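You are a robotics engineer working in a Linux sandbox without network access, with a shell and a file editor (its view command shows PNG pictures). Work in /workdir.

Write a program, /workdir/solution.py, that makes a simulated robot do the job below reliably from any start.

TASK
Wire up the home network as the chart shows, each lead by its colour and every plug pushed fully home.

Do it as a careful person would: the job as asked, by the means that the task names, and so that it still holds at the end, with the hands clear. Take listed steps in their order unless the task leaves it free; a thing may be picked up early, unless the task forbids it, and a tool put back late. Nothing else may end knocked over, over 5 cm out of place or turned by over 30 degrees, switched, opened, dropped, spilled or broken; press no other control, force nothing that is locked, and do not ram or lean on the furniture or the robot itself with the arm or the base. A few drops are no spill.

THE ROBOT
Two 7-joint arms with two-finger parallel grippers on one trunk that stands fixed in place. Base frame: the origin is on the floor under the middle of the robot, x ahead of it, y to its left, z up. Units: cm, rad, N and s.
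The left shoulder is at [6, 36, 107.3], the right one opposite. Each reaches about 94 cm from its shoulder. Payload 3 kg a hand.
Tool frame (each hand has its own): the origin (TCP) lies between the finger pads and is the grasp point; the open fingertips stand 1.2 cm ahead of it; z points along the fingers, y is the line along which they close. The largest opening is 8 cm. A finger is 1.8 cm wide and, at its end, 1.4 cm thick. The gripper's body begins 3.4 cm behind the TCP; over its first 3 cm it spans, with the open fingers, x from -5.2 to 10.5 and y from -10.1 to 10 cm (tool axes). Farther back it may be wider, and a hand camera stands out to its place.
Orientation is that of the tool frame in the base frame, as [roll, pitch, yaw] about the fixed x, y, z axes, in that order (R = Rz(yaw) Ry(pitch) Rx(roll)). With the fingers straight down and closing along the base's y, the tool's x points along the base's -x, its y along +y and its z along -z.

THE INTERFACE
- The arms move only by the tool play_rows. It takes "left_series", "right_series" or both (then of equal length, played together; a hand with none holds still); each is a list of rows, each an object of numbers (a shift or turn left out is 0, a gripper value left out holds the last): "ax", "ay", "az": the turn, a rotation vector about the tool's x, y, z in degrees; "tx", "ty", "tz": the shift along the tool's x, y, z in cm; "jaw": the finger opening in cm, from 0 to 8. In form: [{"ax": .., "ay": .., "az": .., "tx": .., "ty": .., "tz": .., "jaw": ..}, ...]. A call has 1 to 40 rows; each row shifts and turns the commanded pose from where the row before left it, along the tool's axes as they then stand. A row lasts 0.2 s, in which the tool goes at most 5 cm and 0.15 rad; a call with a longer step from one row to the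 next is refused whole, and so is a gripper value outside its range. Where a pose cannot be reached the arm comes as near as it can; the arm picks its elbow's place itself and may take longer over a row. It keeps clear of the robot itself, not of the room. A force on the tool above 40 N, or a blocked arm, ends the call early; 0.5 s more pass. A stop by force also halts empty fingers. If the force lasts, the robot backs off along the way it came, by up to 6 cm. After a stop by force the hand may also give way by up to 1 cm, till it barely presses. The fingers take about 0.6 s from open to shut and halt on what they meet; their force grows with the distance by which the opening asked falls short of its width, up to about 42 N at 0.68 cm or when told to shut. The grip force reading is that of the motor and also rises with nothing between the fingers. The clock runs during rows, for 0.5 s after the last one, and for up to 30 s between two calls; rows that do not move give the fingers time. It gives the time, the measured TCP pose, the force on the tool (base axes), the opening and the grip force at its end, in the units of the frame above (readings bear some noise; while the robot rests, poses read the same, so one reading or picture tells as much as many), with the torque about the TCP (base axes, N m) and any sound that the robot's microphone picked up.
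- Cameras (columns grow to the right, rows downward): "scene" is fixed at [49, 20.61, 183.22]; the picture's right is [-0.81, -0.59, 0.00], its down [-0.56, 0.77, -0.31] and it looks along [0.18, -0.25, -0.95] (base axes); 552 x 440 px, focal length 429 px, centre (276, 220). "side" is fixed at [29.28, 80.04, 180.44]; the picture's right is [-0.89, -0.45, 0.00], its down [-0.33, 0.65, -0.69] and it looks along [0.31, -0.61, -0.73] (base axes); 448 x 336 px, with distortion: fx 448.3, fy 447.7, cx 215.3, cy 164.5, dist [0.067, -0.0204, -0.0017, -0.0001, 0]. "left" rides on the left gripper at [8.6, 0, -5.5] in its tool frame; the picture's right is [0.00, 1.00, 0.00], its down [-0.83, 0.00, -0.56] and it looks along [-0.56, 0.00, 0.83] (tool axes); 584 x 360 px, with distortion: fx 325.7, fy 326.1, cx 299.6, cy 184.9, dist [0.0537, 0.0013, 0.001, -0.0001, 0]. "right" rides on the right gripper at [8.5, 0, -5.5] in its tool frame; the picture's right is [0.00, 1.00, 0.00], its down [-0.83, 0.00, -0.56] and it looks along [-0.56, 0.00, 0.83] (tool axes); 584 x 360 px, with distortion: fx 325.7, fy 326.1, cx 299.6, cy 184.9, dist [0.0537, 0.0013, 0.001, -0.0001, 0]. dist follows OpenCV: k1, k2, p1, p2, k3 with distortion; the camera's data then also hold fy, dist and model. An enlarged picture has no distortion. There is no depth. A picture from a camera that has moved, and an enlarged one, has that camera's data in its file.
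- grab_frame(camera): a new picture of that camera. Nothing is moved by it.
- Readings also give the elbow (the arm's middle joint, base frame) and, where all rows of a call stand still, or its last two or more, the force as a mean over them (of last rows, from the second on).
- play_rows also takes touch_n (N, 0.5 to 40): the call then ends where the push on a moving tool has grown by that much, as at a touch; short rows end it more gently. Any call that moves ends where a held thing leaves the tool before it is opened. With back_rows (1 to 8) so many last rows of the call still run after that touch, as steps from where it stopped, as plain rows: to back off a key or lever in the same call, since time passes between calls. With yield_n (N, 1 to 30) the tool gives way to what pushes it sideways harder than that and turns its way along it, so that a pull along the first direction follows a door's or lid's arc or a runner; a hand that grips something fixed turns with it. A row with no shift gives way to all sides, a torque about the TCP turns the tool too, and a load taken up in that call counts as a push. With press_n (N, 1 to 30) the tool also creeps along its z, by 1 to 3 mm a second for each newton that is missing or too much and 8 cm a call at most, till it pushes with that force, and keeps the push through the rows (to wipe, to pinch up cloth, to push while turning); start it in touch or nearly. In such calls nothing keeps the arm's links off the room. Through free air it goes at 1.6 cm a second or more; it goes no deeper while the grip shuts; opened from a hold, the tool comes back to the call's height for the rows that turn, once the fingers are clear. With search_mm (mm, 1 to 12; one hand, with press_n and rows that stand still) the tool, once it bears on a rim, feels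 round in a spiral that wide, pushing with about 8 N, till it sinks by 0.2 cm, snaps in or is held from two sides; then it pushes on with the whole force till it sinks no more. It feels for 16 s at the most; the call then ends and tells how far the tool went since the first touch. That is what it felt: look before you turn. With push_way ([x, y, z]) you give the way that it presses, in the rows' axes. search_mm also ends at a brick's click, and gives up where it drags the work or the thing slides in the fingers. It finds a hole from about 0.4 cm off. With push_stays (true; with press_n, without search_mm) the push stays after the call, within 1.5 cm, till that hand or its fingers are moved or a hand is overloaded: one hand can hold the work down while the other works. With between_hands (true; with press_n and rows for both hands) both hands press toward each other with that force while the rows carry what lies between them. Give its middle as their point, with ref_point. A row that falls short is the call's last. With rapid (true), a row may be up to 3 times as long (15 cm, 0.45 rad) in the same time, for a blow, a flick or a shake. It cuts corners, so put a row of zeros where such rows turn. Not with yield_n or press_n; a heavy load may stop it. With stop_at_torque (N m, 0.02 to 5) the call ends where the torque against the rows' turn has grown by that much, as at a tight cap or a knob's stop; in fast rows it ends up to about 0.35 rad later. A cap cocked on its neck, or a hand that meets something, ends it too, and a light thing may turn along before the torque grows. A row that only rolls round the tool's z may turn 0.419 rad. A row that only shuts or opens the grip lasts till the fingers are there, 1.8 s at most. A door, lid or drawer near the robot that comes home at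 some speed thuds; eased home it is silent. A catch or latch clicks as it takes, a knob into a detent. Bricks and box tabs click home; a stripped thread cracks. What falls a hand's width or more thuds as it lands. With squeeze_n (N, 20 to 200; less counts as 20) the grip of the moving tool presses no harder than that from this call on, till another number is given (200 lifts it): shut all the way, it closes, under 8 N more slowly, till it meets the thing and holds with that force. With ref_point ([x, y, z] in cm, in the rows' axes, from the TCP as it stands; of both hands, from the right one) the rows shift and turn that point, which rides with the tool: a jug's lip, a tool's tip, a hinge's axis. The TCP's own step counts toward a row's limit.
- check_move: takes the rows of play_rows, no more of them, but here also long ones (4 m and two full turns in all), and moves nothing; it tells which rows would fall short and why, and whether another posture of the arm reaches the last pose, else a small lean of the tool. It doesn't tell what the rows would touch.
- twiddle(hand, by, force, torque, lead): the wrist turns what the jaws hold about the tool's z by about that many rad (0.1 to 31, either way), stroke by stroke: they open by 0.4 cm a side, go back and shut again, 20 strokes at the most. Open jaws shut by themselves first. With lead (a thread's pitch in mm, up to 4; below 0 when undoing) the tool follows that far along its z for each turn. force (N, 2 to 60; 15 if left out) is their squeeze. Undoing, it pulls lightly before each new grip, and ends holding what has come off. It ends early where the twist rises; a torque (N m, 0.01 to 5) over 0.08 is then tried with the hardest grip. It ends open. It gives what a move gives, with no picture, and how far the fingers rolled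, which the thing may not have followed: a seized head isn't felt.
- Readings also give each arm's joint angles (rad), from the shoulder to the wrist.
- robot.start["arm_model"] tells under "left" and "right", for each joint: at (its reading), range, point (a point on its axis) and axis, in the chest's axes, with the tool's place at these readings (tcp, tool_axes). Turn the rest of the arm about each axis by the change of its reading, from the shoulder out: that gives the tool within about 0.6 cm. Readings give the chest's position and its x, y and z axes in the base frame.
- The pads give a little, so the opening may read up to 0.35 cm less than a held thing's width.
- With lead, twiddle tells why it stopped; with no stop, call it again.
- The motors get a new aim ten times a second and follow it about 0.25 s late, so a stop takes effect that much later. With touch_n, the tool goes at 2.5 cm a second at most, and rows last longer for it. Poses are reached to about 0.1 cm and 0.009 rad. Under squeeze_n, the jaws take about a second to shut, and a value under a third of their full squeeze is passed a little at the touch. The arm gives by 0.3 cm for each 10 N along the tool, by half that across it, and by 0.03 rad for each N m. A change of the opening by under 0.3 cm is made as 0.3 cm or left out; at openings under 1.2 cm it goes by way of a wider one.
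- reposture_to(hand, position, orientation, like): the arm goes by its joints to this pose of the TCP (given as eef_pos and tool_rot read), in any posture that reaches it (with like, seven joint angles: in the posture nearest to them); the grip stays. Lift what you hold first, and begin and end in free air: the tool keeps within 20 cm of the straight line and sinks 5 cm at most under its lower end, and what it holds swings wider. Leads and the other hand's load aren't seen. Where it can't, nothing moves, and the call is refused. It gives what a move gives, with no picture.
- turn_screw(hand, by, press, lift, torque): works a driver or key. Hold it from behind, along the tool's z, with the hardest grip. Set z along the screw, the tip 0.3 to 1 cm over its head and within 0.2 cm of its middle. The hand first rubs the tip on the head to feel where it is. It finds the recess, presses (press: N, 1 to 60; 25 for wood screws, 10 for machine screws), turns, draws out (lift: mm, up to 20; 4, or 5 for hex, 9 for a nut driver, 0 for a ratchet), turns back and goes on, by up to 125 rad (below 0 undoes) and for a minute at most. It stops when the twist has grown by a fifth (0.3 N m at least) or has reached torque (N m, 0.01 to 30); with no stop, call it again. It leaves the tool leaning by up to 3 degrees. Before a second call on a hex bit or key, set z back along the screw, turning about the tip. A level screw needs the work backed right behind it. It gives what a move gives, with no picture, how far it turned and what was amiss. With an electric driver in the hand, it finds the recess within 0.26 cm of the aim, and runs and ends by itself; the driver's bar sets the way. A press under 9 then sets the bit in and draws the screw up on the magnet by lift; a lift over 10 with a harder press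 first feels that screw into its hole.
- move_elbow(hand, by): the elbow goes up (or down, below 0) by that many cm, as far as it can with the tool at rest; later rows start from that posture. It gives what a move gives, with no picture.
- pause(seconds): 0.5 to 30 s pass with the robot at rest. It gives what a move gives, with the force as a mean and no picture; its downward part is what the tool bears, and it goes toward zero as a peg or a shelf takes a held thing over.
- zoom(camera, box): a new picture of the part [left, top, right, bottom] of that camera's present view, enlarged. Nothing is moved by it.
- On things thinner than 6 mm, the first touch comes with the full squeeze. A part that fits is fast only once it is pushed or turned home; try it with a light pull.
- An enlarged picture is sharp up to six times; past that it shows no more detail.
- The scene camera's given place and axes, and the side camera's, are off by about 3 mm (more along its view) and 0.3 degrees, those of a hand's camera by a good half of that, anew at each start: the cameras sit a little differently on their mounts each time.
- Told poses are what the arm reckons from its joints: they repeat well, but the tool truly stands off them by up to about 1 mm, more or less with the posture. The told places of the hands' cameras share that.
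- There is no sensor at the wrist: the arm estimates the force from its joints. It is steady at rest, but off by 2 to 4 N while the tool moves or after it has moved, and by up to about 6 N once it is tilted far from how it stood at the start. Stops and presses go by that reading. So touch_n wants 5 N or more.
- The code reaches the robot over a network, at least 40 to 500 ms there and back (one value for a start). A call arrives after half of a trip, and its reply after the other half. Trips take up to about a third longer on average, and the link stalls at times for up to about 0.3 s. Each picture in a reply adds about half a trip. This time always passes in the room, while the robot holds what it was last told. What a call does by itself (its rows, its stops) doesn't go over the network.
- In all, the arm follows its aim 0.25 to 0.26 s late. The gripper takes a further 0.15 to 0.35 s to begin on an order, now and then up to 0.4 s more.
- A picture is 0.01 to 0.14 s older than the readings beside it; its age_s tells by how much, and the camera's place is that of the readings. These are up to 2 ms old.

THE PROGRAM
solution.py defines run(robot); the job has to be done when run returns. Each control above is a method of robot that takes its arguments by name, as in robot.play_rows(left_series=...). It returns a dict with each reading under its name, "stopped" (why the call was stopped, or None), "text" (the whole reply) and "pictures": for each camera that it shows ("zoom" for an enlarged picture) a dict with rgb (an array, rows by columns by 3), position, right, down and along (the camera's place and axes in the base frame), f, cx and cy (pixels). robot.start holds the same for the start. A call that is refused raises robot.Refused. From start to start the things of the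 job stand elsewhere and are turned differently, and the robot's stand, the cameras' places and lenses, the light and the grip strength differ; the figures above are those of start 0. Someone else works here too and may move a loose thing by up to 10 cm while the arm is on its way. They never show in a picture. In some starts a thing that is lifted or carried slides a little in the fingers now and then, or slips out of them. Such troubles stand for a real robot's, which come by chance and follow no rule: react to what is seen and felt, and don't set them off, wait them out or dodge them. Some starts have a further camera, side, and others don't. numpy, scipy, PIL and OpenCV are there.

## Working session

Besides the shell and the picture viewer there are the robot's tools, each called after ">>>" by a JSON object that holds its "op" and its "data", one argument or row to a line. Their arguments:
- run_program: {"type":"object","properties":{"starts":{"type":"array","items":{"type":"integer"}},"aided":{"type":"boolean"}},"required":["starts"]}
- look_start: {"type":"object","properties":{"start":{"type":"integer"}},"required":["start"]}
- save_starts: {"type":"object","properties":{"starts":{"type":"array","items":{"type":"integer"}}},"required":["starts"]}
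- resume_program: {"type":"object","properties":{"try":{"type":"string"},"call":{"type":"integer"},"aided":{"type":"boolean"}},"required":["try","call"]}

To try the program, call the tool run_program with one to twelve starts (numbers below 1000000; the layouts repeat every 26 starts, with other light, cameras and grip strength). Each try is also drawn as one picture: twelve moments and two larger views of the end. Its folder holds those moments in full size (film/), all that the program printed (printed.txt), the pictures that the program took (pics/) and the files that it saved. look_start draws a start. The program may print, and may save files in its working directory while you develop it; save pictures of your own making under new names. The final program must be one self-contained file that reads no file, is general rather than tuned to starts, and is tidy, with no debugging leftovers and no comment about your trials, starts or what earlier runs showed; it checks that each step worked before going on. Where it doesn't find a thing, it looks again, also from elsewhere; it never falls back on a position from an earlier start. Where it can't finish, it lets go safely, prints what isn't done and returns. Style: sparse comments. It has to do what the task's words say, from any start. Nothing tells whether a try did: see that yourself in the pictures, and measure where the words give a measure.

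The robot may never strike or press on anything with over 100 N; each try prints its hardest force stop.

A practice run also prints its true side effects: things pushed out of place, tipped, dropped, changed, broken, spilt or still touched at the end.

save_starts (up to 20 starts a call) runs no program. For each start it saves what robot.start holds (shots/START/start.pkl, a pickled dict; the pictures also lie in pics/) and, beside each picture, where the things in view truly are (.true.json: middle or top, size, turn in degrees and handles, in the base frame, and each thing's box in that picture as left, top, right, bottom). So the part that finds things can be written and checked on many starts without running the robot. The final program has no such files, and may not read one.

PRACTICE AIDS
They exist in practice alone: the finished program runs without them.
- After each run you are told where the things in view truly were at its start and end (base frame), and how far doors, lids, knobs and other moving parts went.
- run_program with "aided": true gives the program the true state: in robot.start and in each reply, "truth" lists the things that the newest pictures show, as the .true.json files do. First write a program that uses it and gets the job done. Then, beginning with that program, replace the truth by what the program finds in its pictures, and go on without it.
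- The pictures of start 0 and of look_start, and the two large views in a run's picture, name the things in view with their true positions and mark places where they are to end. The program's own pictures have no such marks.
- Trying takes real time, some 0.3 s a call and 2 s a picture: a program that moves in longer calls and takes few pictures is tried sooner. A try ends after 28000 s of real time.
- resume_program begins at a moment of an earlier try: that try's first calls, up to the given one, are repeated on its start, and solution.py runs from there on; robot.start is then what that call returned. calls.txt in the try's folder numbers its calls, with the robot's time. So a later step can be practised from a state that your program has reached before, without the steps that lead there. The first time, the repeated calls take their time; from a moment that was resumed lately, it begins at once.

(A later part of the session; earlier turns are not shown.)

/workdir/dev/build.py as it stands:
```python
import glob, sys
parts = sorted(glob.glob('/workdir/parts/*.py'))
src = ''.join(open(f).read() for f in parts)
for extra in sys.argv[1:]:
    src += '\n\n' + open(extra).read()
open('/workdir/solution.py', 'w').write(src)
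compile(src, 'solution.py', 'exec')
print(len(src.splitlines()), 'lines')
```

```bash
cd /workdir; python3 dev/build.py dev/dbg.py && python3 dev/smoke.py 2>&1 | tail -3
```

```text
1564 lines
smoke ok  red~+ red~+ red~+ gre~+ gre9!plug!tip+ gre~+ U0 U1 yel3!take Q
```

>>> {"op": "run_program", "data": {
  "starts": [51,52,53,55,56,57,58,59,60,61],
  "aided": true
}}

```text
start 51: the program ran to its end; ended at 637 s after 359 calls; force stops 0; side effects: none; picture: runs/022_start51/film.png
truly, at the start (base frame, cm): red lead middle [70.3, 11.1, 74.3]; red plug middle [73.1, 30.0, 74.6], turned -5.0 degrees; red plug middle [70.0, -8.1, 74.6], turned 175.0 degrees; black lead middle [59.7, 0.1, 74.4]; black plug middle [59.0, 19.2, 74.7], turned 14.0 degrees; black plug middle [67.4, -17.5, 74.6], turned -167.0 degrees; yellow lead middle [60.6, 9.7, 74.3]; yellow plug middle [67.4, 27.7, 74.6], turned -13.0 degrees; yellow plug middle [57.1, -9.1, 74.7], turned 160.0 degrees; blue lead middle [62.3, -39.7, 74.3]; blue plug middle [58.3, -20.7, 74.6], turned 18.0 degrees; blue plug middle [70.1, -57.5, 74.6], turned -162.0 degrees; green lead middle [68.0, -46.5, 74.3]; green plug middle [64.9, -27.5, 74.6], turned 13.0 degrees; green plug middle [73.5, -65.1, 74.6], turned -167.0 degrees
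truly, at the end (base frame, cm): red lead middle [66.8, 14.7, 76.1]; red plug middle [76.6, 22.3, 78.2], turned -90.0 degrees; red plug middle [76.6, 6.7, 78.2], turned -90.0 degrees; black lead middle [67.0, 4.1, 76.2]; black plug middle [76.6, 16.7, 78.2], turned -88.0 degrees; black plug middle [76.6, -8.7, 78.2], turned -90.0 degrees; yellow lead middle [71.0, -7.5, 78.2]; yellow plug middle [76.8, 0.3, 78.2], turned -89.0 degrees; yellow plug middle [76.8, -13.9, 78.2], turned -91.0 degrees; blue lead middle [66.7, -27.3, 76.2]; blue plug middle [76.8, -19.1, 78.2], turned -90.0 degrees; blue plug middle [76.8, -35.5, 78.2], turned -90.0 degrees; green lead middle [67.4, -35.2, 76.2]; green plug middle [76.8, -24.3, 78.2], turned -90.0 degrees; green plug middle [76.8, -49.5, 78.2], turned -90.0 degrees
 red0 red~ gre9 gre7 red2 blu6 blu8 yel5 yel~ yel3 bla1 Q bla4+ real 954

start 52: the program ran to its end; ended at 574 s after 383 calls; force stops 0; side effects: none; picture: runs/022_start52/film.png
truly, at the start (base frame, cm): red lead middle [72.6, 11.4, 74.3]; red plug middle [73.9, 30.5, 74.6], turned 0.0 degrees; red plug middle [73.9, -7.7, 74.6], turned 180.0 degrees; black lead middle [55.5, 14.7, 74.4]; black plug middle [58.9, 32.5, 74.6], turned 1.0 degrees; black plug middle [63.6, -1.3, 74.7], turned -154.0 degrees; yellow lead middle [61.3, 3.2, 74.3]; yellow plug middle [67.5, 21.2, 74.6], turned -11.0 degrees; yellow plug middle [60.8, -15.7, 74.6], turned -178.0 degrees; blue lead middle [67.8, -34.6, 74.3]; blue plug middle [68.6, -15.2, 74.6], turned 3.0 degrees; blue plug middle [70.9, -53.7, 74.6], turned -177.0 degrees; green lead middle [53.6, -35.0, 74.2]; green plug middle [56.9, -15.5, 74.6], turned 2.0 degrees; green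 plug middle [58.3, -54.1, 74.6], turned -178.0 degrees
truly, at the end (base frame, cm): red lead middle [69.3, 10.3, 76.8]; red plug middle [76.6, 22.2, 78.2], turned -88.0 degrees; red plug middle [76.6, 6.7, 78.2], turned -89.0 degrees; black lead middle [67.1, 4.1, 76.3]; black plug middle [76.6, 16.7, 78.2], turned -89.0 degrees; black plug middle [76.6, -8.7, 78.2], turned -90.0 degrees; yellow lead middle [66.9, -5.6, 76.0]; yellow plug middle [76.8, 0.3, 78.2], turned -90.0 degrees; yellow plug middle [76.8, -13.8, 78.2], turned -90.0 degrees; blue lead middle [66.8, -27.3, 76.1]; blue plug middle [76.8, -19.1, 78.2], turned -89.0 degrees; blue plug middle [76.8, -35.5, 78.2], turned -90.0 degrees; green lead middle [66.7, -36.9, 76.2]; green plug middle [76.8, -24.3, 78.2], turned -90.0 degrees; green plug middle [76.8, -49.4, 78.2], turned -90.0 degrees
 red0 red~ blu~ red2 yel5 yel3 blu6 blu8 bla1 bla~ bla4 gre9 gre7 real 850

start 53: the program ran to its end; ended at 726 s after 440 calls; force stops 0; side effects: none; picture: runs/022_start53/film.png
truly, at the start (base frame, cm): red lead middle [66.8, 10.5, 74.3]; red plug middle [70.6, 29.3, 74.6], turned -8.0 degrees; red plug middle [65.6, -8.6, 74.6], turned 172.0 degrees; black lead middle [59.3, 19.3, 74.3]; black plug middle [64.3, 38.1, 74.6], turned -5.0 degrees; black plug middle [61.5, 0.0, 74.6], turned 176.0 degrees; yellow lead middle [58.5, 13.5, 74.4]; yellow plug middle [65.7, 31.3, 74.6], turned -18.0 degrees; yellow plug middle [55.6, -5.5, 74.6], turned 165.0 degrees; blue lead middle [69.8, -21.0, 74.3]; blue plug middle [68.6, -1.6, 74.6], turned 9.0 degrees; blue plug middle [74.9, -39.7, 74.6], turned -171.0 degrees; green lead middle [62.5, -34.8, 74.3]; green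 plug middle [62.0, -15.1, 74.6], turned 13.0 degrees; green plug middle [70.8, -52.7, 74.6], turned -167.0 degrees
truly, at the end (base frame, cm): red lead middle [66.8, 24.6, 76.2]; red plug middle [76.6, 32.3, 78.2], turned -90.0 degrees; red plug middle [76.6, 16.7, 78.2], turned -90.0 degrees; black lead middle [66.9, 14.2, 76.5]; black plug middle [76.6, 26.7, 78.2], turned -89.0 degrees; black plug middle [76.5, 1.4, 78.3], turned -92.0 degrees; yellow lead middle [66.6, 3.2, 76.0]; yellow plug middle [76.8, 10.3, 78.1], turned -91.0 degrees; yellow plug middle [76.8, -3.9, 78.2], turned -90.0 degrees; blue lead middle [66.7, -17.4, 76.2]; blue plug middle [76.7, -9.1, 78.2], turned -89.0 degrees; blue plug middle [76.8, -25.5, 78.2], turned -90.0 degrees; green lead middle [66.7, -26.9, 76.1]; green plug middle [76.8, -14.3, 78.2], turned -89.0 degrees; green plug middle [76.8, -39.5, 78.2], turned -90.0 degrees
 blu~ red~ gre9 gre7+ blu~ red0 Q red2 bla4!take yel5 yel~ yel3++ bla1 bla4 blu6 blu8 real 1006

start 55: the program ran to its end; ended at 781 s after 486 calls; force stops 0; side effects: none; picture: runs/022_start55/film.png
truly, at the start (base frame, cm): red lead middle [68.0, 22.8, 74.3]; red plug middle [69.8, 41.9, 74.6], turned -2.0 degrees; red plug middle [68.7, 3.7, 74.6], turned 178.0 degrees; black lead middle [59.8, 16.8, 74.3]; black plug middle [61.5, 36.2, 74.6], turned 5.0 degrees; black plug middle [65.1, -1.9, 74.6], turned -175.0 degrees; yellow lead middle [72.7, 32.3, 74.3]; yellow plug middle [75.1, 51.5, 74.6], turned -2.0 degrees; yellow plug middle [73.9, 12.9, 74.6], turned 178.0 degrees; blue lead middle [70.1, -23.0, 74.3]; blue plug middle [74.1, -4.0, 74.6], turned -6.0 degrees; blue plug middle [70.1, -42.4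, 74.6], turned 174.0 degrees; green lead middle [55.3, -22.8, 74.3]; green plug middle [60.8, -3.9, 74.6], turned -4.0 degrees; green plug middle [57.8, -42.4, 74.6], turned 175.0 degrees
truly, at the end (base frame, cm): red lead middle [66.8, 29.5, 76.3]; red plug middle [76.6, 37.3, 78.2], turned -90.0 degrees; red plug middle [76.6, 21.7, 78.3], turned -90.0 degrees; black lead middle [67.0, 19.1, 76.5]; black plug middle [76.6, 31.7, 78.2], turned -89.0 degrees; black plug middle [76.6, 6.3, 78.2], turned -90.0 degrees; yellow lead middle [66.6, 8.2, 76.1]; yellow plug middle [76.8, 15.3, 78.2], turned -90.0 degrees; yellow plug middle [76.8, 1.1, 78.2], turned -90.0 degrees; blue lead middle [66.7, -12.3, 76.1]; blue plug middle [76.8, -4.1, 78.2], turned -89.0 degrees; blue plug middle [76.8, -20.4, 78.2], turned -91.0 degrees; green lead middle [66.7, -21.8, 76.1]; green plug middle [76.8, -9.3, 78.2], turned -89.0 degrees; green plug middle [76.8, -34.5, 78.2], turned -90.0 degrees
 yel3 blu~ yel5 red~ bla~ blu6 blu8 red0 red~ red2+ gre7 gre9 bla~ bla1 bla~ bla~ bla4 real 1035

start 56: the program ran to its end; ended at 739 s after 408 calls; force stops 0; side effects: none; picture: runs/022_start56/film.png
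truly, at the start (base frame, cm): red lead middle [68.7, 25.7, 74.3]; red plug middle [71.7, 44.6, 74.6], turned -5.0 degrees; red plug middle [68.2, 6.5, 74.6], turned 175.0 degrees; black lead middle [55.6, 30.3, 74.3]; black plug middle [63.0, 48.5, 74.6], turned -11.0 degrees; black plug middle [55.5, 10.7, 74.6], turned 174.0 degrees; yellow lead middle [57.6, 24.6, 74.3]; yellow plug middle [58.9, 44.0, 74.7], turned 3.0 degrees; yellow plug middle [59.2, 5.3, 74.6], turned 178.0 degrees; blue lead middle [71.7, -18.3, 74.3]; blue plug middle [71.6, 1.1, 74.6], turned 6.0 degrees; blue plug middle [75.7, -37.2, 74.6], turned -174.0 degrees; green lead middle [62.9, -20.5, 74.3]; green plug middle [65.5, -0.9, 74.6], turned 4.0 degrees; green plug middle [68.2, -39.4, 74.6], turned -176.0 degrees
truly, at the end (base frame, cm): red lead middle [66.8, 34.5, 76.2]; red plug middle [76.6, 42.3, 78.2], turned -90.0 degrees; red plug middle [76.6, 26.7, 78.2], turned -90.0 degrees; black lead middle [67.0, 23.9, 76.5]; black plug middle [76.6, 36.7, 78.3], turned -90.0 degrees; black plug middle [76.6, 11.3, 78.1], turned -91.0 degrees; yellow lead middle [66.6, 13.5, 76.1]; yellow plug middle [76.7, 20.3, 78.2], turned -89.0 degrees; yellow plug middle [76.8, 6.1, 78.2], turned -91.0 degrees; blue lead middle [66.7, -7.3, 76.3]; blue plug middle [76.8, 0.9, 78.2], turned -90.0 degrees; blue plug middle [76.8, -15.5, 78.2], turned -91.0 degrees; green lead middle [66.7, -17.1, 76.1]; green plug middle [76.8, -4.3, 78.2], turned -89.0 degrees; green plug middle [76.8, -29.5, 78.2], turned -90.0 degrees
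 blu~ red~ gre7 gre9 blu~ red0 Q red2 yel5 yel~ yel3 bla4+ bla1 blu8 blu6 Q real 999

start 57: the program ran to its end; ended at 775 s after 411 calls; force stops 0; side effects: none; picture: runs/022_start57/film.png
truly, at the start (base frame, cm): red lead middle [72.2, 12.9, 74.3]; red plug middle [72.8, 32.1, 74.6], turned 2.0 degrees; red plug middle [74.1, -6.1, 74.6], turned -178.0 degrees; black lead middle [52.3, 12.2, 74.2]; black plug middle [56.2, 31.2, 74.6], turned -1.0 degrees; black plug middle [55.5, -7.0, 74.6], turned 179.0 degrees; yellow lead middle [66.1, 13.7, 74.3]; yellow plug middle [66.9, 33.1, 74.6], turned 3.0 degrees; yellow plug middle [69.0, -5.4, 74.6], turned -177.0 degrees; blue lead middle [67.6, -32.7, 74.3]; blue plug middle [70.9, -13.6, 74.6], turned -4.0 degrees; blue plug middle [68.3, -52.1, 74.6], turned 176.0 degrees; green lead middle [61.1, -40.3, 74.3]; green plug middle [63.7, -20.7, 74.6], turned 4.0 degrees; green plug middle [66.5, -59.2, 74.6], turned -176.0 degrees
truly, at the end (base frame, cm): red lead middle [67.3, 17.8, 76.2]; red plug middle [76.6, 27.3, 78.2], turned -89.0 degrees; red plug middle [76.6, 11.7, 78.3], turned -89.0 degrees; black lead middle [67.0, 8.8, 76.5]; black plug middle [76.6, 21.7, 78.2], turned -90.0 degrees; black plug middle [76.6, -3.6, 78.2], turned -91.0 degrees; yellow lead middle [68.2, 2.1, 76.8]; yellow plug middle [76.8, 5.4, 78.2], turned -91.0 degrees; yellow plug middle [76.8, -8.8, 78.2], turned -91.0 degrees; blue lead middle [66.7, -21.7, 76.2]; blue plug middle [76.7, -14.1, 78.2], turned -88.0 degrees; blue plug middle [76.8, -30.5, 78.2], turned -90.0 degrees; green lead middle [66.7, -32.0, 76.0]; green plug middle [76.8, -19.3, 78.2], turned -89.0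 degrees; green plug middle [76.8, -44.5, 78.2], turned -90.0 degrees
 red~ blu~ yel3 red0 red2 yel5 gre7 gre9 blu6 blu~ blu8 bla4++ bla~ bla1 real 1045

start 58: the program ran to its end; ended at 844 s after 539 calls; force stops 0; side effects: none; picture: runs/022_start58/film.png
truly, at the start (base frame, cm): red lead middle [72.8, 14.3, 74.3]; red plug middle [75.1, 33.3, 74.6], turned -3.0 degrees; red plug middle [73.0, -4.9, 74.6], turned 177.0 degrees; black lead middle [64.9, 16.6, 74.3]; black plug middle [67.0, 35.9, 74.6], turned 4.0 degrees; black plug middle [69.8, -2.2, 74.6], turned -176.0 degrees; yellow lead middle [55.6, 9.9, 74.3]; yellow plug middle [59.9, 28.9, 74.6], turned -7.0 degrees; yellow plug middle [54.9, -9.4, 74.6], turned 173.0 degrees; blue lead middle [69.0, -34.0, 74.3]; blue plug middle [71.0, -14.7, 74.6], turned 0.0 degrees; blue plug middle [71.0, -53.3, 74.6], turned -180.0 degrees; green lead middle [57.6, -33.1, 74.3]; green plug middle [63.4, -14.3, 74.6], turned -5.0 degrees; green plug middle [59.8, -52.7, 74.6], turned 175.0 degrees
truly, at the end (base frame, cm): red lead middle [66.9, 19.8, 76.4]; red plug middle [76.6, 27.4, 78.3], turned -91.0 degrees; red plug middle [76.6, 11.7, 78.2], turned -90.0 degrees; black lead middle [67.1, 9.1, 76.0]; black plug middle [76.6, 21.7, 78.2], turned -88.0 degrees; black plug middle [76.6, -3.7, 78.2], turned -90.0 degrees; yellow lead middle [66.6, -1.7, 76.2]; yellow plug middle [76.7, 5.4, 78.3], turned -91.0 degrees; yellow plug middle [76.8, -8.8, 78.2], turned -91.0 degrees; blue lead middle [66.7, -22.0, 76.2]; blue plug middle [76.8, -14.1, 78.2], turned -90.0 degrees; blue plug middle [76.8, -30.5, 78.2], turned -90.0 degrees; green lead middle [66.7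, -31.9, 76.1]; green plug middle [76.8, -19.3, 78.2], turned -89.0 degrees; green plug middle [76.8, -44.5, 78.2], turned -90.0 degrees
 red~ red~ blu~ bla1 bla4 blu~ gre7 gre9 yel5 yel3 ? blu8 blu~ blu6 red~ Q red~ red2 red~ red0+ real 1155

start 59: the program ran to its end; ended at 615 s after 379 calls; force stops 0; side effects: none; picture: runs/022_start59/film.png
truly, at the start (base frame, cm): red lead middle [72.9, 18.5, 74.3]; red plug middle [75.6, 37.4, 74.6], turned -4.0 degrees; red plug middle [72.8, -0.7, 74.6], turned 176.0 degrees; black lead middle [56.1, 27.6, 74.3]; black plug middle [63.9, 45.4, 74.6], turned -13.0 degrees; black plug middle [55.2, 8.2, 74.6], turned 167.0 degrees; yellow lead middle [71.1, 30.6, 74.3]; yellow plug middle [77.9, 48.8, 74.6], turned -15.0 degrees; yellow plug middle [67.8, 11.6, 74.6], turned 165.0 degrees; blue lead middle [66.6, -23.1, 74.4]; blue plug middle [68.1, -4.3, 74.6], turned -5.0 degrees; blue plug middle [71.8, -41.2, 74.6], turned -170.0 degrees; green lead middle [67.3, -31.1, 74.3]; green plug middle [72.6, -12.3, 74.6], turned -3.0 degrees; green plug middle [70.1, -50.7, 74.6], turned 178.0 degrees
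truly, at the end (base frame, cm): red lead middle [68.3, 26.2, 76.3]; red plug middle [76.6, 37.3, 78.2], turned -90.0 degrees; red plug middle [76.6, 21.7, 78.2], turned -89.0 degrees; black lead middle [66.9, 18.8, 76.6]; black plug middle [76.5, 31.6, 78.3], turned -87.0 degrees; black plug middle [76.6, 6.3, 78.2], turned -91.0 degrees; yellow lead middle [67.3, 10.8, 76.4]; yellow plug middle [76.8, 15.3, 78.2], turned -91.0 degrees; yellow plug middle [76.8, 1.1, 78.2], turned -90.0 degrees; blue lead middle [66.8, -12.3, 76.1]; blue plug middle [76.8, -4.1, 78.2], turned -89.0 degrees; blue plug middle [76.8, -20.5, 78.2], turned -90.0 degrees; green lead middle [66.7, -21.9, 76.2]; green plug middle [76.8, -9.3, 78.2], turned -90.0 degrees; green plug middle [76.8, -34.5, 78.2], turned -91.0 degrees
 yel3 red~ gre~ Q red2 yel5 red0 blu6 blu8 gre9 gre~ gre7 bla4 bla1 real 891

start 60: the program ran to its end; ended at 574 s after 359 calls; force stops 0; side effects: none; picture: runs/022_start60/film.png
truly, at the start (base frame, cm): red lead middle [71.2, 20.8, 74.3]; red plug middle [72.8, 39.9, 74.6], turned -1.0 degrees; red plug middle [72.2, 1.6, 74.6], turned 179.0 degrees; black lead middle [59.5, 20.1, 74.3]; black plug middle [64.0, 39.1, 74.6], turned -3.0 degrees; black plug middle [62.1, 0.9, 74.6], turned 177.0 degrees; yellow lead middle [66.0, 23.0, 74.3]; yellow plug middle [68.6, 42.2, 74.6], turned -2.0 degrees; yellow plug middle [67.0, 3.7, 74.6], turned 178.0 degrees; blue lead middle [72.4, -34.4, 74.3]; blue plug middle [74.4, -15.0, 74.6], turned 0.0 degrees; blue plug middle [74.5, -53.6, 74.6], turned -180.0 degrees; green lead middle [54.2, -27.3, 74.3]; green plug middle [58.0, -7.9, 74.6], turned 1.0 degrees; green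 plug middle [58.4, -46.5, 74.6], turned -179.0 degrees
truly, at the end (base frame, cm): red lead middle [70.5, 19.7, 77.6]; red plug middle [76.6, 32.2, 78.2], turned -87.0 degrees; red plug middle [76.6, 16.7, 78.2], turned -89.0 degrees; black lead middle [67.0, 14.1, 76.6]; black plug middle [76.6, 26.7, 78.2], turned -89.0 degrees; black plug middle [76.6, 1.3, 78.3], turned -90.0 degrees; yellow lead middle [66.7, 3.6, 76.1]; yellow plug middle [76.8, 10.4, 78.2], turned -91.0 degrees; yellow plug middle [76.8, -3.8, 78.2], turned -90.0 degrees; blue lead middle [66.8, -17.2, 76.1]; blue plug middle [76.8, -9.1, 78.2], turned -89.0 degrees; blue plug middle [76.8, -25.4, 78.2], turned -91.0 degrees; green lead middle [66.7, -26.9, 76.1]; green plug middle [76.8, -14.3, 78.2], turned -90.0 degrees; green plug middle [76.8, -39.4, 78.2], turned -90.0 degrees
 blu8 blu6 red0 red~ red2 yel5 yel3 bla1 bla~ bla4+ gre9 gre7 real 870

start 61: the program ran to its end; ended at 684 s after 431 calls; force stops 0; side effects: none; picture: runs/022_start61/film.png
truly, at the start (base frame, cm): red lead middle [73.4, 21.5, 74.3]; red plug middle [76.7, 40.4, 74.6], turned -6.0 degrees; red plug middle [72.6, 2.3, 74.6], turned 174.0 degrees; black lead middle [66.5, 28.9, 74.7]; black plug middle [70.5, 47.9, 74.6], turned -2.0 degrees; black plug middle [69.2, 9.6, 74.6], turned 178.0 degrees; yellow lead middle [65.9, 21.2, 74.3]; yellow plug middle [68.3, 40.4, 74.6], turned -2.0 degrees; yellow plug middle [67.0, 1.8, 74.6], turned 178.0 degrees; blue lead middle [70.7, -30.9, 74.3]; blue plug middle [73.3, -11.7, 74.6], turned -2.0 degrees; blue plug middle [72.0, -50.2, 74.6], turned 178.0 degrees; green lead middle [54.2, -16.6, 74.3]; green plug middle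 [56.4, 3.0, 74.6], turned 5.0 degrees; green plug middle [60.0, -35.5, 74.6], turned -175.0 degrees
truly, at the end (base frame, cm): red lead middle [69.2, 20.2, 77.7]; red plug middle [76.6, 32.2, 78.2], turned -88.0 degrees; red plug middle [76.6, 16.7, 78.2], turned -90.0 degrees; black lead middle [69.7, 11.4, 77.0]; black plug middle [76.6, 26.6, 78.2], turned -87.0 degrees; black plug middle [76.6, 1.3, 78.2], turned -91.0 degrees; yellow lead middle [66.9, 4.4, 76.2]; yellow plug middle [76.8, 10.3, 78.3], turned -90.0 degrees; yellow plug middle [76.8, -3.9, 78.2], turned -91.0 degrees; blue lead middle [66.8, -17.3, 76.1]; blue plug middle [76.8, -9.1, 78.2], turned -90.0 degrees; blue plug middle [76.8, -25.5, 78.2], turned -90.0 degrees; green lead middle [66.7, -26.9, 76.2]; green plug middle [76.8, -14.3, 78.2], turned -90.0 degrees; green plug middle [76.8, -39.5, 78.2], turned -91.0 degrees
 red0 red~ blu~ red~ red2+ bla1 bla~ bla4+ yel5 yel3 blu~ blu6 blu8 gre9 gre7 real 1048
```

```bash
cd /workdir; bash dev/keep.sh 022; python3 dev/summ.py 022 | cut -c1-220; sed -n 1,118p parts/20_ports.py; cat parts/25_chart.py; cp -r parts dev/parts_022
```

```text
51 r954  0:red0 2:red~ 4:gre9 6:gre7 8:red2 10:blu6 12:blu8 14:yel5[s] 16:yel~ 18:yel3 20:bla1 Q 22:bla4+
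52 r850  0:red0 2:red~ 4:blu~ 6:red2 8:yel5 10:yel3 12:blu6 14:blu8 16:bla1 18:bla~ 20:bla4[s] 22:gre9 24:gre7
53 r1006  0:blu~ 2:red~ 4:gre9 6:gre7+ 8:blu~ 10:red0 Q 12:red2 14:bla4!T 16:yel5 18:yel~ 20:yel3++ 22:bla1 24:bla4 26:blu6 28:blu8
55 r1035  0:yel3 2:blu~ 4:yel5 6:red~ 8:bla~ 10:blu6 12:blu8 14:red0 16:red~ 18:red2+ 20:gre7 22:gre9 24:bla~ 26:bla1 28:bla~ 30:bla~ 32:bla4
56 r999  0:blu~ 2:red~ 4:gre7 6:gre9 8:blu~ 10:red0 Q 12:red2 14:yel5 16:yel~ 18:yel3 20:bla4+ 22:bla1 24:blu8 26:blu6 Q
57 r1045  0:red~ 2:blu~ 4:yel3 6:red0 8:red2 10:yel5 12:gre7 14:gre9 16:blu6 18:blu~ 20:blu8 22:bla4++ 24:bla~ 26:bla1
58 r1155  0:red~ 2:red~ 4:blu= 6:bla1 8:bla4 10:blu~ 12:gre7 14:gre9 16:yel5[s] 18:yel3[s] 20:? 23:blu8 25:blu~ 27:blu6 29:red~ Q 31:red~ 33:red2 35:red~ 37:red0+
59 r891  0:yel3 2:red~ 4:gre~ Q 6:red2 8:yel5 10:red0 12:blu6 14:blu8 16:gre9 18:gre~ 20:gre7 22:bla4 24:bla1
60 r870  0:blu8 2:blu6 4:red0 6:red~ 8:red2 10:yel5 12:yel3 14:bla1 16:bla~ 18:bla4+ 20:gre9 22:gre7
61 r1048  0:red0 2:red~ 4:blu~ 6:red~ 9:red2+ 11:bla1 13:bla~ 15:bla4+ 17:yel5 19:yel3 21:blu~ 23:blu6 25:blu8 27:gre9 29:gre7
def lead_area(views):
    """How far ahead the coloured leads lie, and the level at which all pictures show them in the same place."""
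    levels = np.arange(40.0, min(view.pose.origin[2] for view in views) - 10, 0.25)
    places, votes = [], []
    for (a, b), colour in itertools.product(itertools.permutations(views, 2), COLOURS[:4]):
        uv = np.argwhere(a.masks[colour])[::4, ::-1]
        if len(uv):
            places.append(a.meet(uv, 2, levels[:, None]).astype(np.float32))
            votes.append(sample(cv2.GaussianBlur(b.masks[colour].astype(np.float32), (0, 0), 2), b.project(places[-1])[0]))
    if not votes:
        raise Stuck('no leads are in sight')
    places, votes = np.concatenate(places, 1), np.concatenate(votes, 1)
    best = np.argmax(votes.sum(1))
    agreed = places[best, votes[best] > 0.3 * votes[best].max()]
    return np.median(np.unique(np.round(agreed), axis=0)[:, 0]), levels[best] - 0.5


def port_response(view, centres, kind, across):
    """How clearly the picture shows a dark hole in an even, bright plate at each of the centres."""
    grey = cv2.GaussianBlur(view.rgb.mean(2), (0, 0), 0.4) + 12
    rim = [(a * 0.95, b * 0.72) for a in (-1, -0.5, 0, 0.5, 1) for b in (-1, 0, 1) if abs(a) == 1 or b]
    hole = [(0, 0)]
    (hole if kind == 'lan' else rim).extend([(-0.4, 0), (0.4, 0)] if kind == 'lan' else [(-0.62, 0), (0.62, 0)])
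    uv = view.project(centres)[0]
    step_across, step_up = (view.project(centres + d)[0] - uv for d in (across, UP))
    rim, hole = ([sample(grey, uv + a * step_across + b * step_up) for a, b in part] for part in (rim, hole))
    return np.clip((np.min(rim, 0) - np.max(hole, 0)) / (np.max(rim, 0) + 1), 0, 1)


def port_spots(view, level):
    """Likely ports, as places at the given level with their kind and score."""
    eye = view.pose.origin
    centres = lattice(eye[0] + np.arange(10, 55, 0.1), eye[1] + np.arange(-35, 35, 0.1), [level])[:, :, 0]
    scores = np.array([port_response(view, centres, kind, Y) for kind in SHAPES])
    best = cv2.GaussianBlur(scores.max(0), (0, 0), 1.2)
    peaks = np.argwhere((best == ndimage.maximum_filter(best, 25)) & (best > 0.15))
    return [(centres[i, j], list(SHAPES)[np.argmax(scores[:, i, j])], best[i, j]) for i, j in peaks]


def port_outline(kind):
    """Points on the hole's edge, across and up, with their outward normals."""
    if kind == 'power':
        normals = np.array([along(a)[:2] for a in range(0, 360, 20)])
        return 0.34 * normals, normals
    spread = np.linspace(-0.6, 0.6, 5)
    pairs = [((s, t), (s, 0)) for s in (-1, 1) for t in spread] + [((t, s), (0, s)) for s in (-1, 1) for t in spread]
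    points, normals = np.array(pairs).transpose(1, 0, 2)
    return points * SLOT / 2, normals


def centre_port(view, centre, kind, across):
    """Moves a port's centre within the face till the picture is symmetric about it."""
    points, normals = port_outline(kind)
    plane = np.array([across, UP])
    grey = cv2.GaussianBlur(view.rgb.mean(2), (0, 0), 0.5)
    reach = np.linspace(-0.3, 0.3, 13)[:, None, None]
    for _ in range(6):
        profiles = sample(grey, view.project(centre + (points + reach * normals) @ plane)[0])
        dark, bright = np.percentile(profiles[0], 30), np.median(profiles[-1])
        edges = 0.6 * np.clip((bright - profiles) / max(bright - dark, 1), 0, 1).mean(0)
        shift = np.linalg.lstsq(np.c_[normals, np.ones(len(normals))], edges, rcond=None)[0][:2]
        centre = centre + shift @ plane
    return centre


def triangulate(sights):
    """The point nearest to all (eye, point) lines of sight."""
    squash = [np.eye(3) - np.outer(unit(p - eye), unit(p - eye)) for eye, p in sights]
    return np.linalg.lstsq(sum(squash), sum(m @ eye for m, (eye, _) in zip(squash, sights)), rcond=None)[0]


def ports_at(views, level):
    """The ports from left to right, or None if they aren't all seen in a row near that level."""
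    spots = [(view, *spot) for view in views for spot in port_spots(view, level)]
    groups = []
    for spot in sorted(spots, key=lambda s: -s[3]):
        near = [g for g in groups if np.all(np.abs(g[0][1] - spot[1]) < (2.0, 1.5, 1))]
        if not near:
            groups.append([spot])
        elif all(spot[0] is not other[0] for other in near[0]):
            near[0].append(spot)
    groups = [g for g in groups if len(g) > 1]
    if len(groups) < len(PORT_KINDS):
        return None
    places = np.array([np.mean([s[1] for s in g], 0) for g in groups])
    weights = np.array([sum(s[3] for s in g) for g in groups])
    lines = [np.linalg.norm(np.cross(places - a, unit(b - a)), axis=1) < 1 for a, b in itertools.combinations(places, 2)]
    in_line = max(lines, key=lambda line: weights[line].sum())
    chosen = sorted(np.argsort(-weights * in_line)[:len(PORT_KINDS)], key=lambda i: -places[i, 1])
    kinds = [max(SHAPES, key=lambda k: sum(s[3] for s in groups[i] if s[2] == k)) for i in chosen]
    if kinds != PORT_KINDS or not in_line[chosen].all() or np.diff(places[chosen, 1]).max() > -3.5:
        return None
    across = unit(places[chosen[0]] - places[chosen[-1]])
    return np.array([triangulate([(s[0].pose.origin, centre_port(s[0], s[1], kind, across)) for s in groups[i]])
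                     for i, kind in zip(chosen, kinds)])


def find_ports(views, table):
    for offset in (0, 0.7, -0.7, 1.4, -1.4):
        ports = ports_at(views, table + PORT_HEIGHT + offset)
        if ports is not None:
            return ports_at(views, np.median(ports[:, 2]))
    return None


def calibrate(views, ports):
    """Fits a level row of ports, and how each hand's camera sits, to all sightings.

    Gives the row frame, the ports in it and each camera's correction.
    """
    across = unit(ports[0] - ports[-1])
    sights = []
    for view, (index, kind) in itertools.product(views, enumerate(PORT_KINDS)):
        centre = centre_port(view, ports[index], kind, across)
        if np.linalg.norm(centre - ports[index]) < 0.7 and port_response(view, centre, kind, across) > 0.15:
            sights.append((view, index, unit(view.pose.into(centre))))

    def unpack(v):


def read_chart(view, bench):
    """The colours of the chart's plug symbols from left to right, or None if they can't be read."""
    behind = view.meet(lattice(*map(np.arange, view.size[::-1]))[..., ::-1], 0, DEVICE_DEPTH + 15)
    board = (behind[..., 2] > 6) & (np.abs(behind[..., 1] - bench.middle[1]) < 55) & ~view.blind
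    grey = view.rgb.mean(2)
    paper = cv2.morphologyEx(grey, cv2.MORPH_CLOSE, disc(10))
    inks = {c: view.masks[c] & board for c in COLOURS[:4]}
    coloured = cv2.dilate(np.any(list(inks.values()), 0).astype(np.uint8), disc(2))
    inks['black'] = (grey < 0.45 * paper) & board & (coloured == 0)
    bulk = {c: cv2.GaussianBlur(ink.astype(np.float32), (0, 0), 2.5) for c, ink in inks.items()}
    spots = [spot[::-1] for c in COLOURS[:4] for spot in peaks(bulk[c])[:5]]
    lines = [symbols_between(a, b, bulk) for a, b in itertools.combinations(spots, 2) if np.linalg.norm(a - b) > 80]
    symbols = max(lines, key=lambda line: sum(strength for strength, _, _ in line), default=[])
    if len(symbols) < len(PORT_KINDS) or min(strength for strength, _, _ in symbols) < 0.4:
        return None
    chart = [colour for _, _, colour in sorted(symbols, key=lambda symbol: -heading_of(view.rays(symbol[1])))]
    return chart if len(set(zip(chart, PORT_KINDS))) == len(COLOURS) else None


def symbols_between(a, b, bulk):
    """Strength, place and colour of each colour's two strongest blots on the line through two places."""
    track = np.linspace(a - 0.3 * (b - a), b + 0.3 * (b - a), int(1.6 * np.linalg.norm(b - a)))
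    profiles = {colour: sample(bulk[colour], track) for colour in COLOURS}
    return [(profiles[colour][i], track[i], colour) for colour in COLOURS for i, in peaks(profiles[colour])[:2]]


def peaks(values, apart=8):
    """Places of the local maxima, the highest first."""
    places = np.argwhere((values == ndimage.maximum_filter(values, apart + 1)) & (values > 0.1))
    kept = []
    for place in places[np.argsort(-values[tuple(places.T)])]:
        if all(np.linalg.norm(place - other) > apart for other in kept):
            kept.append(place)
    return kept
```

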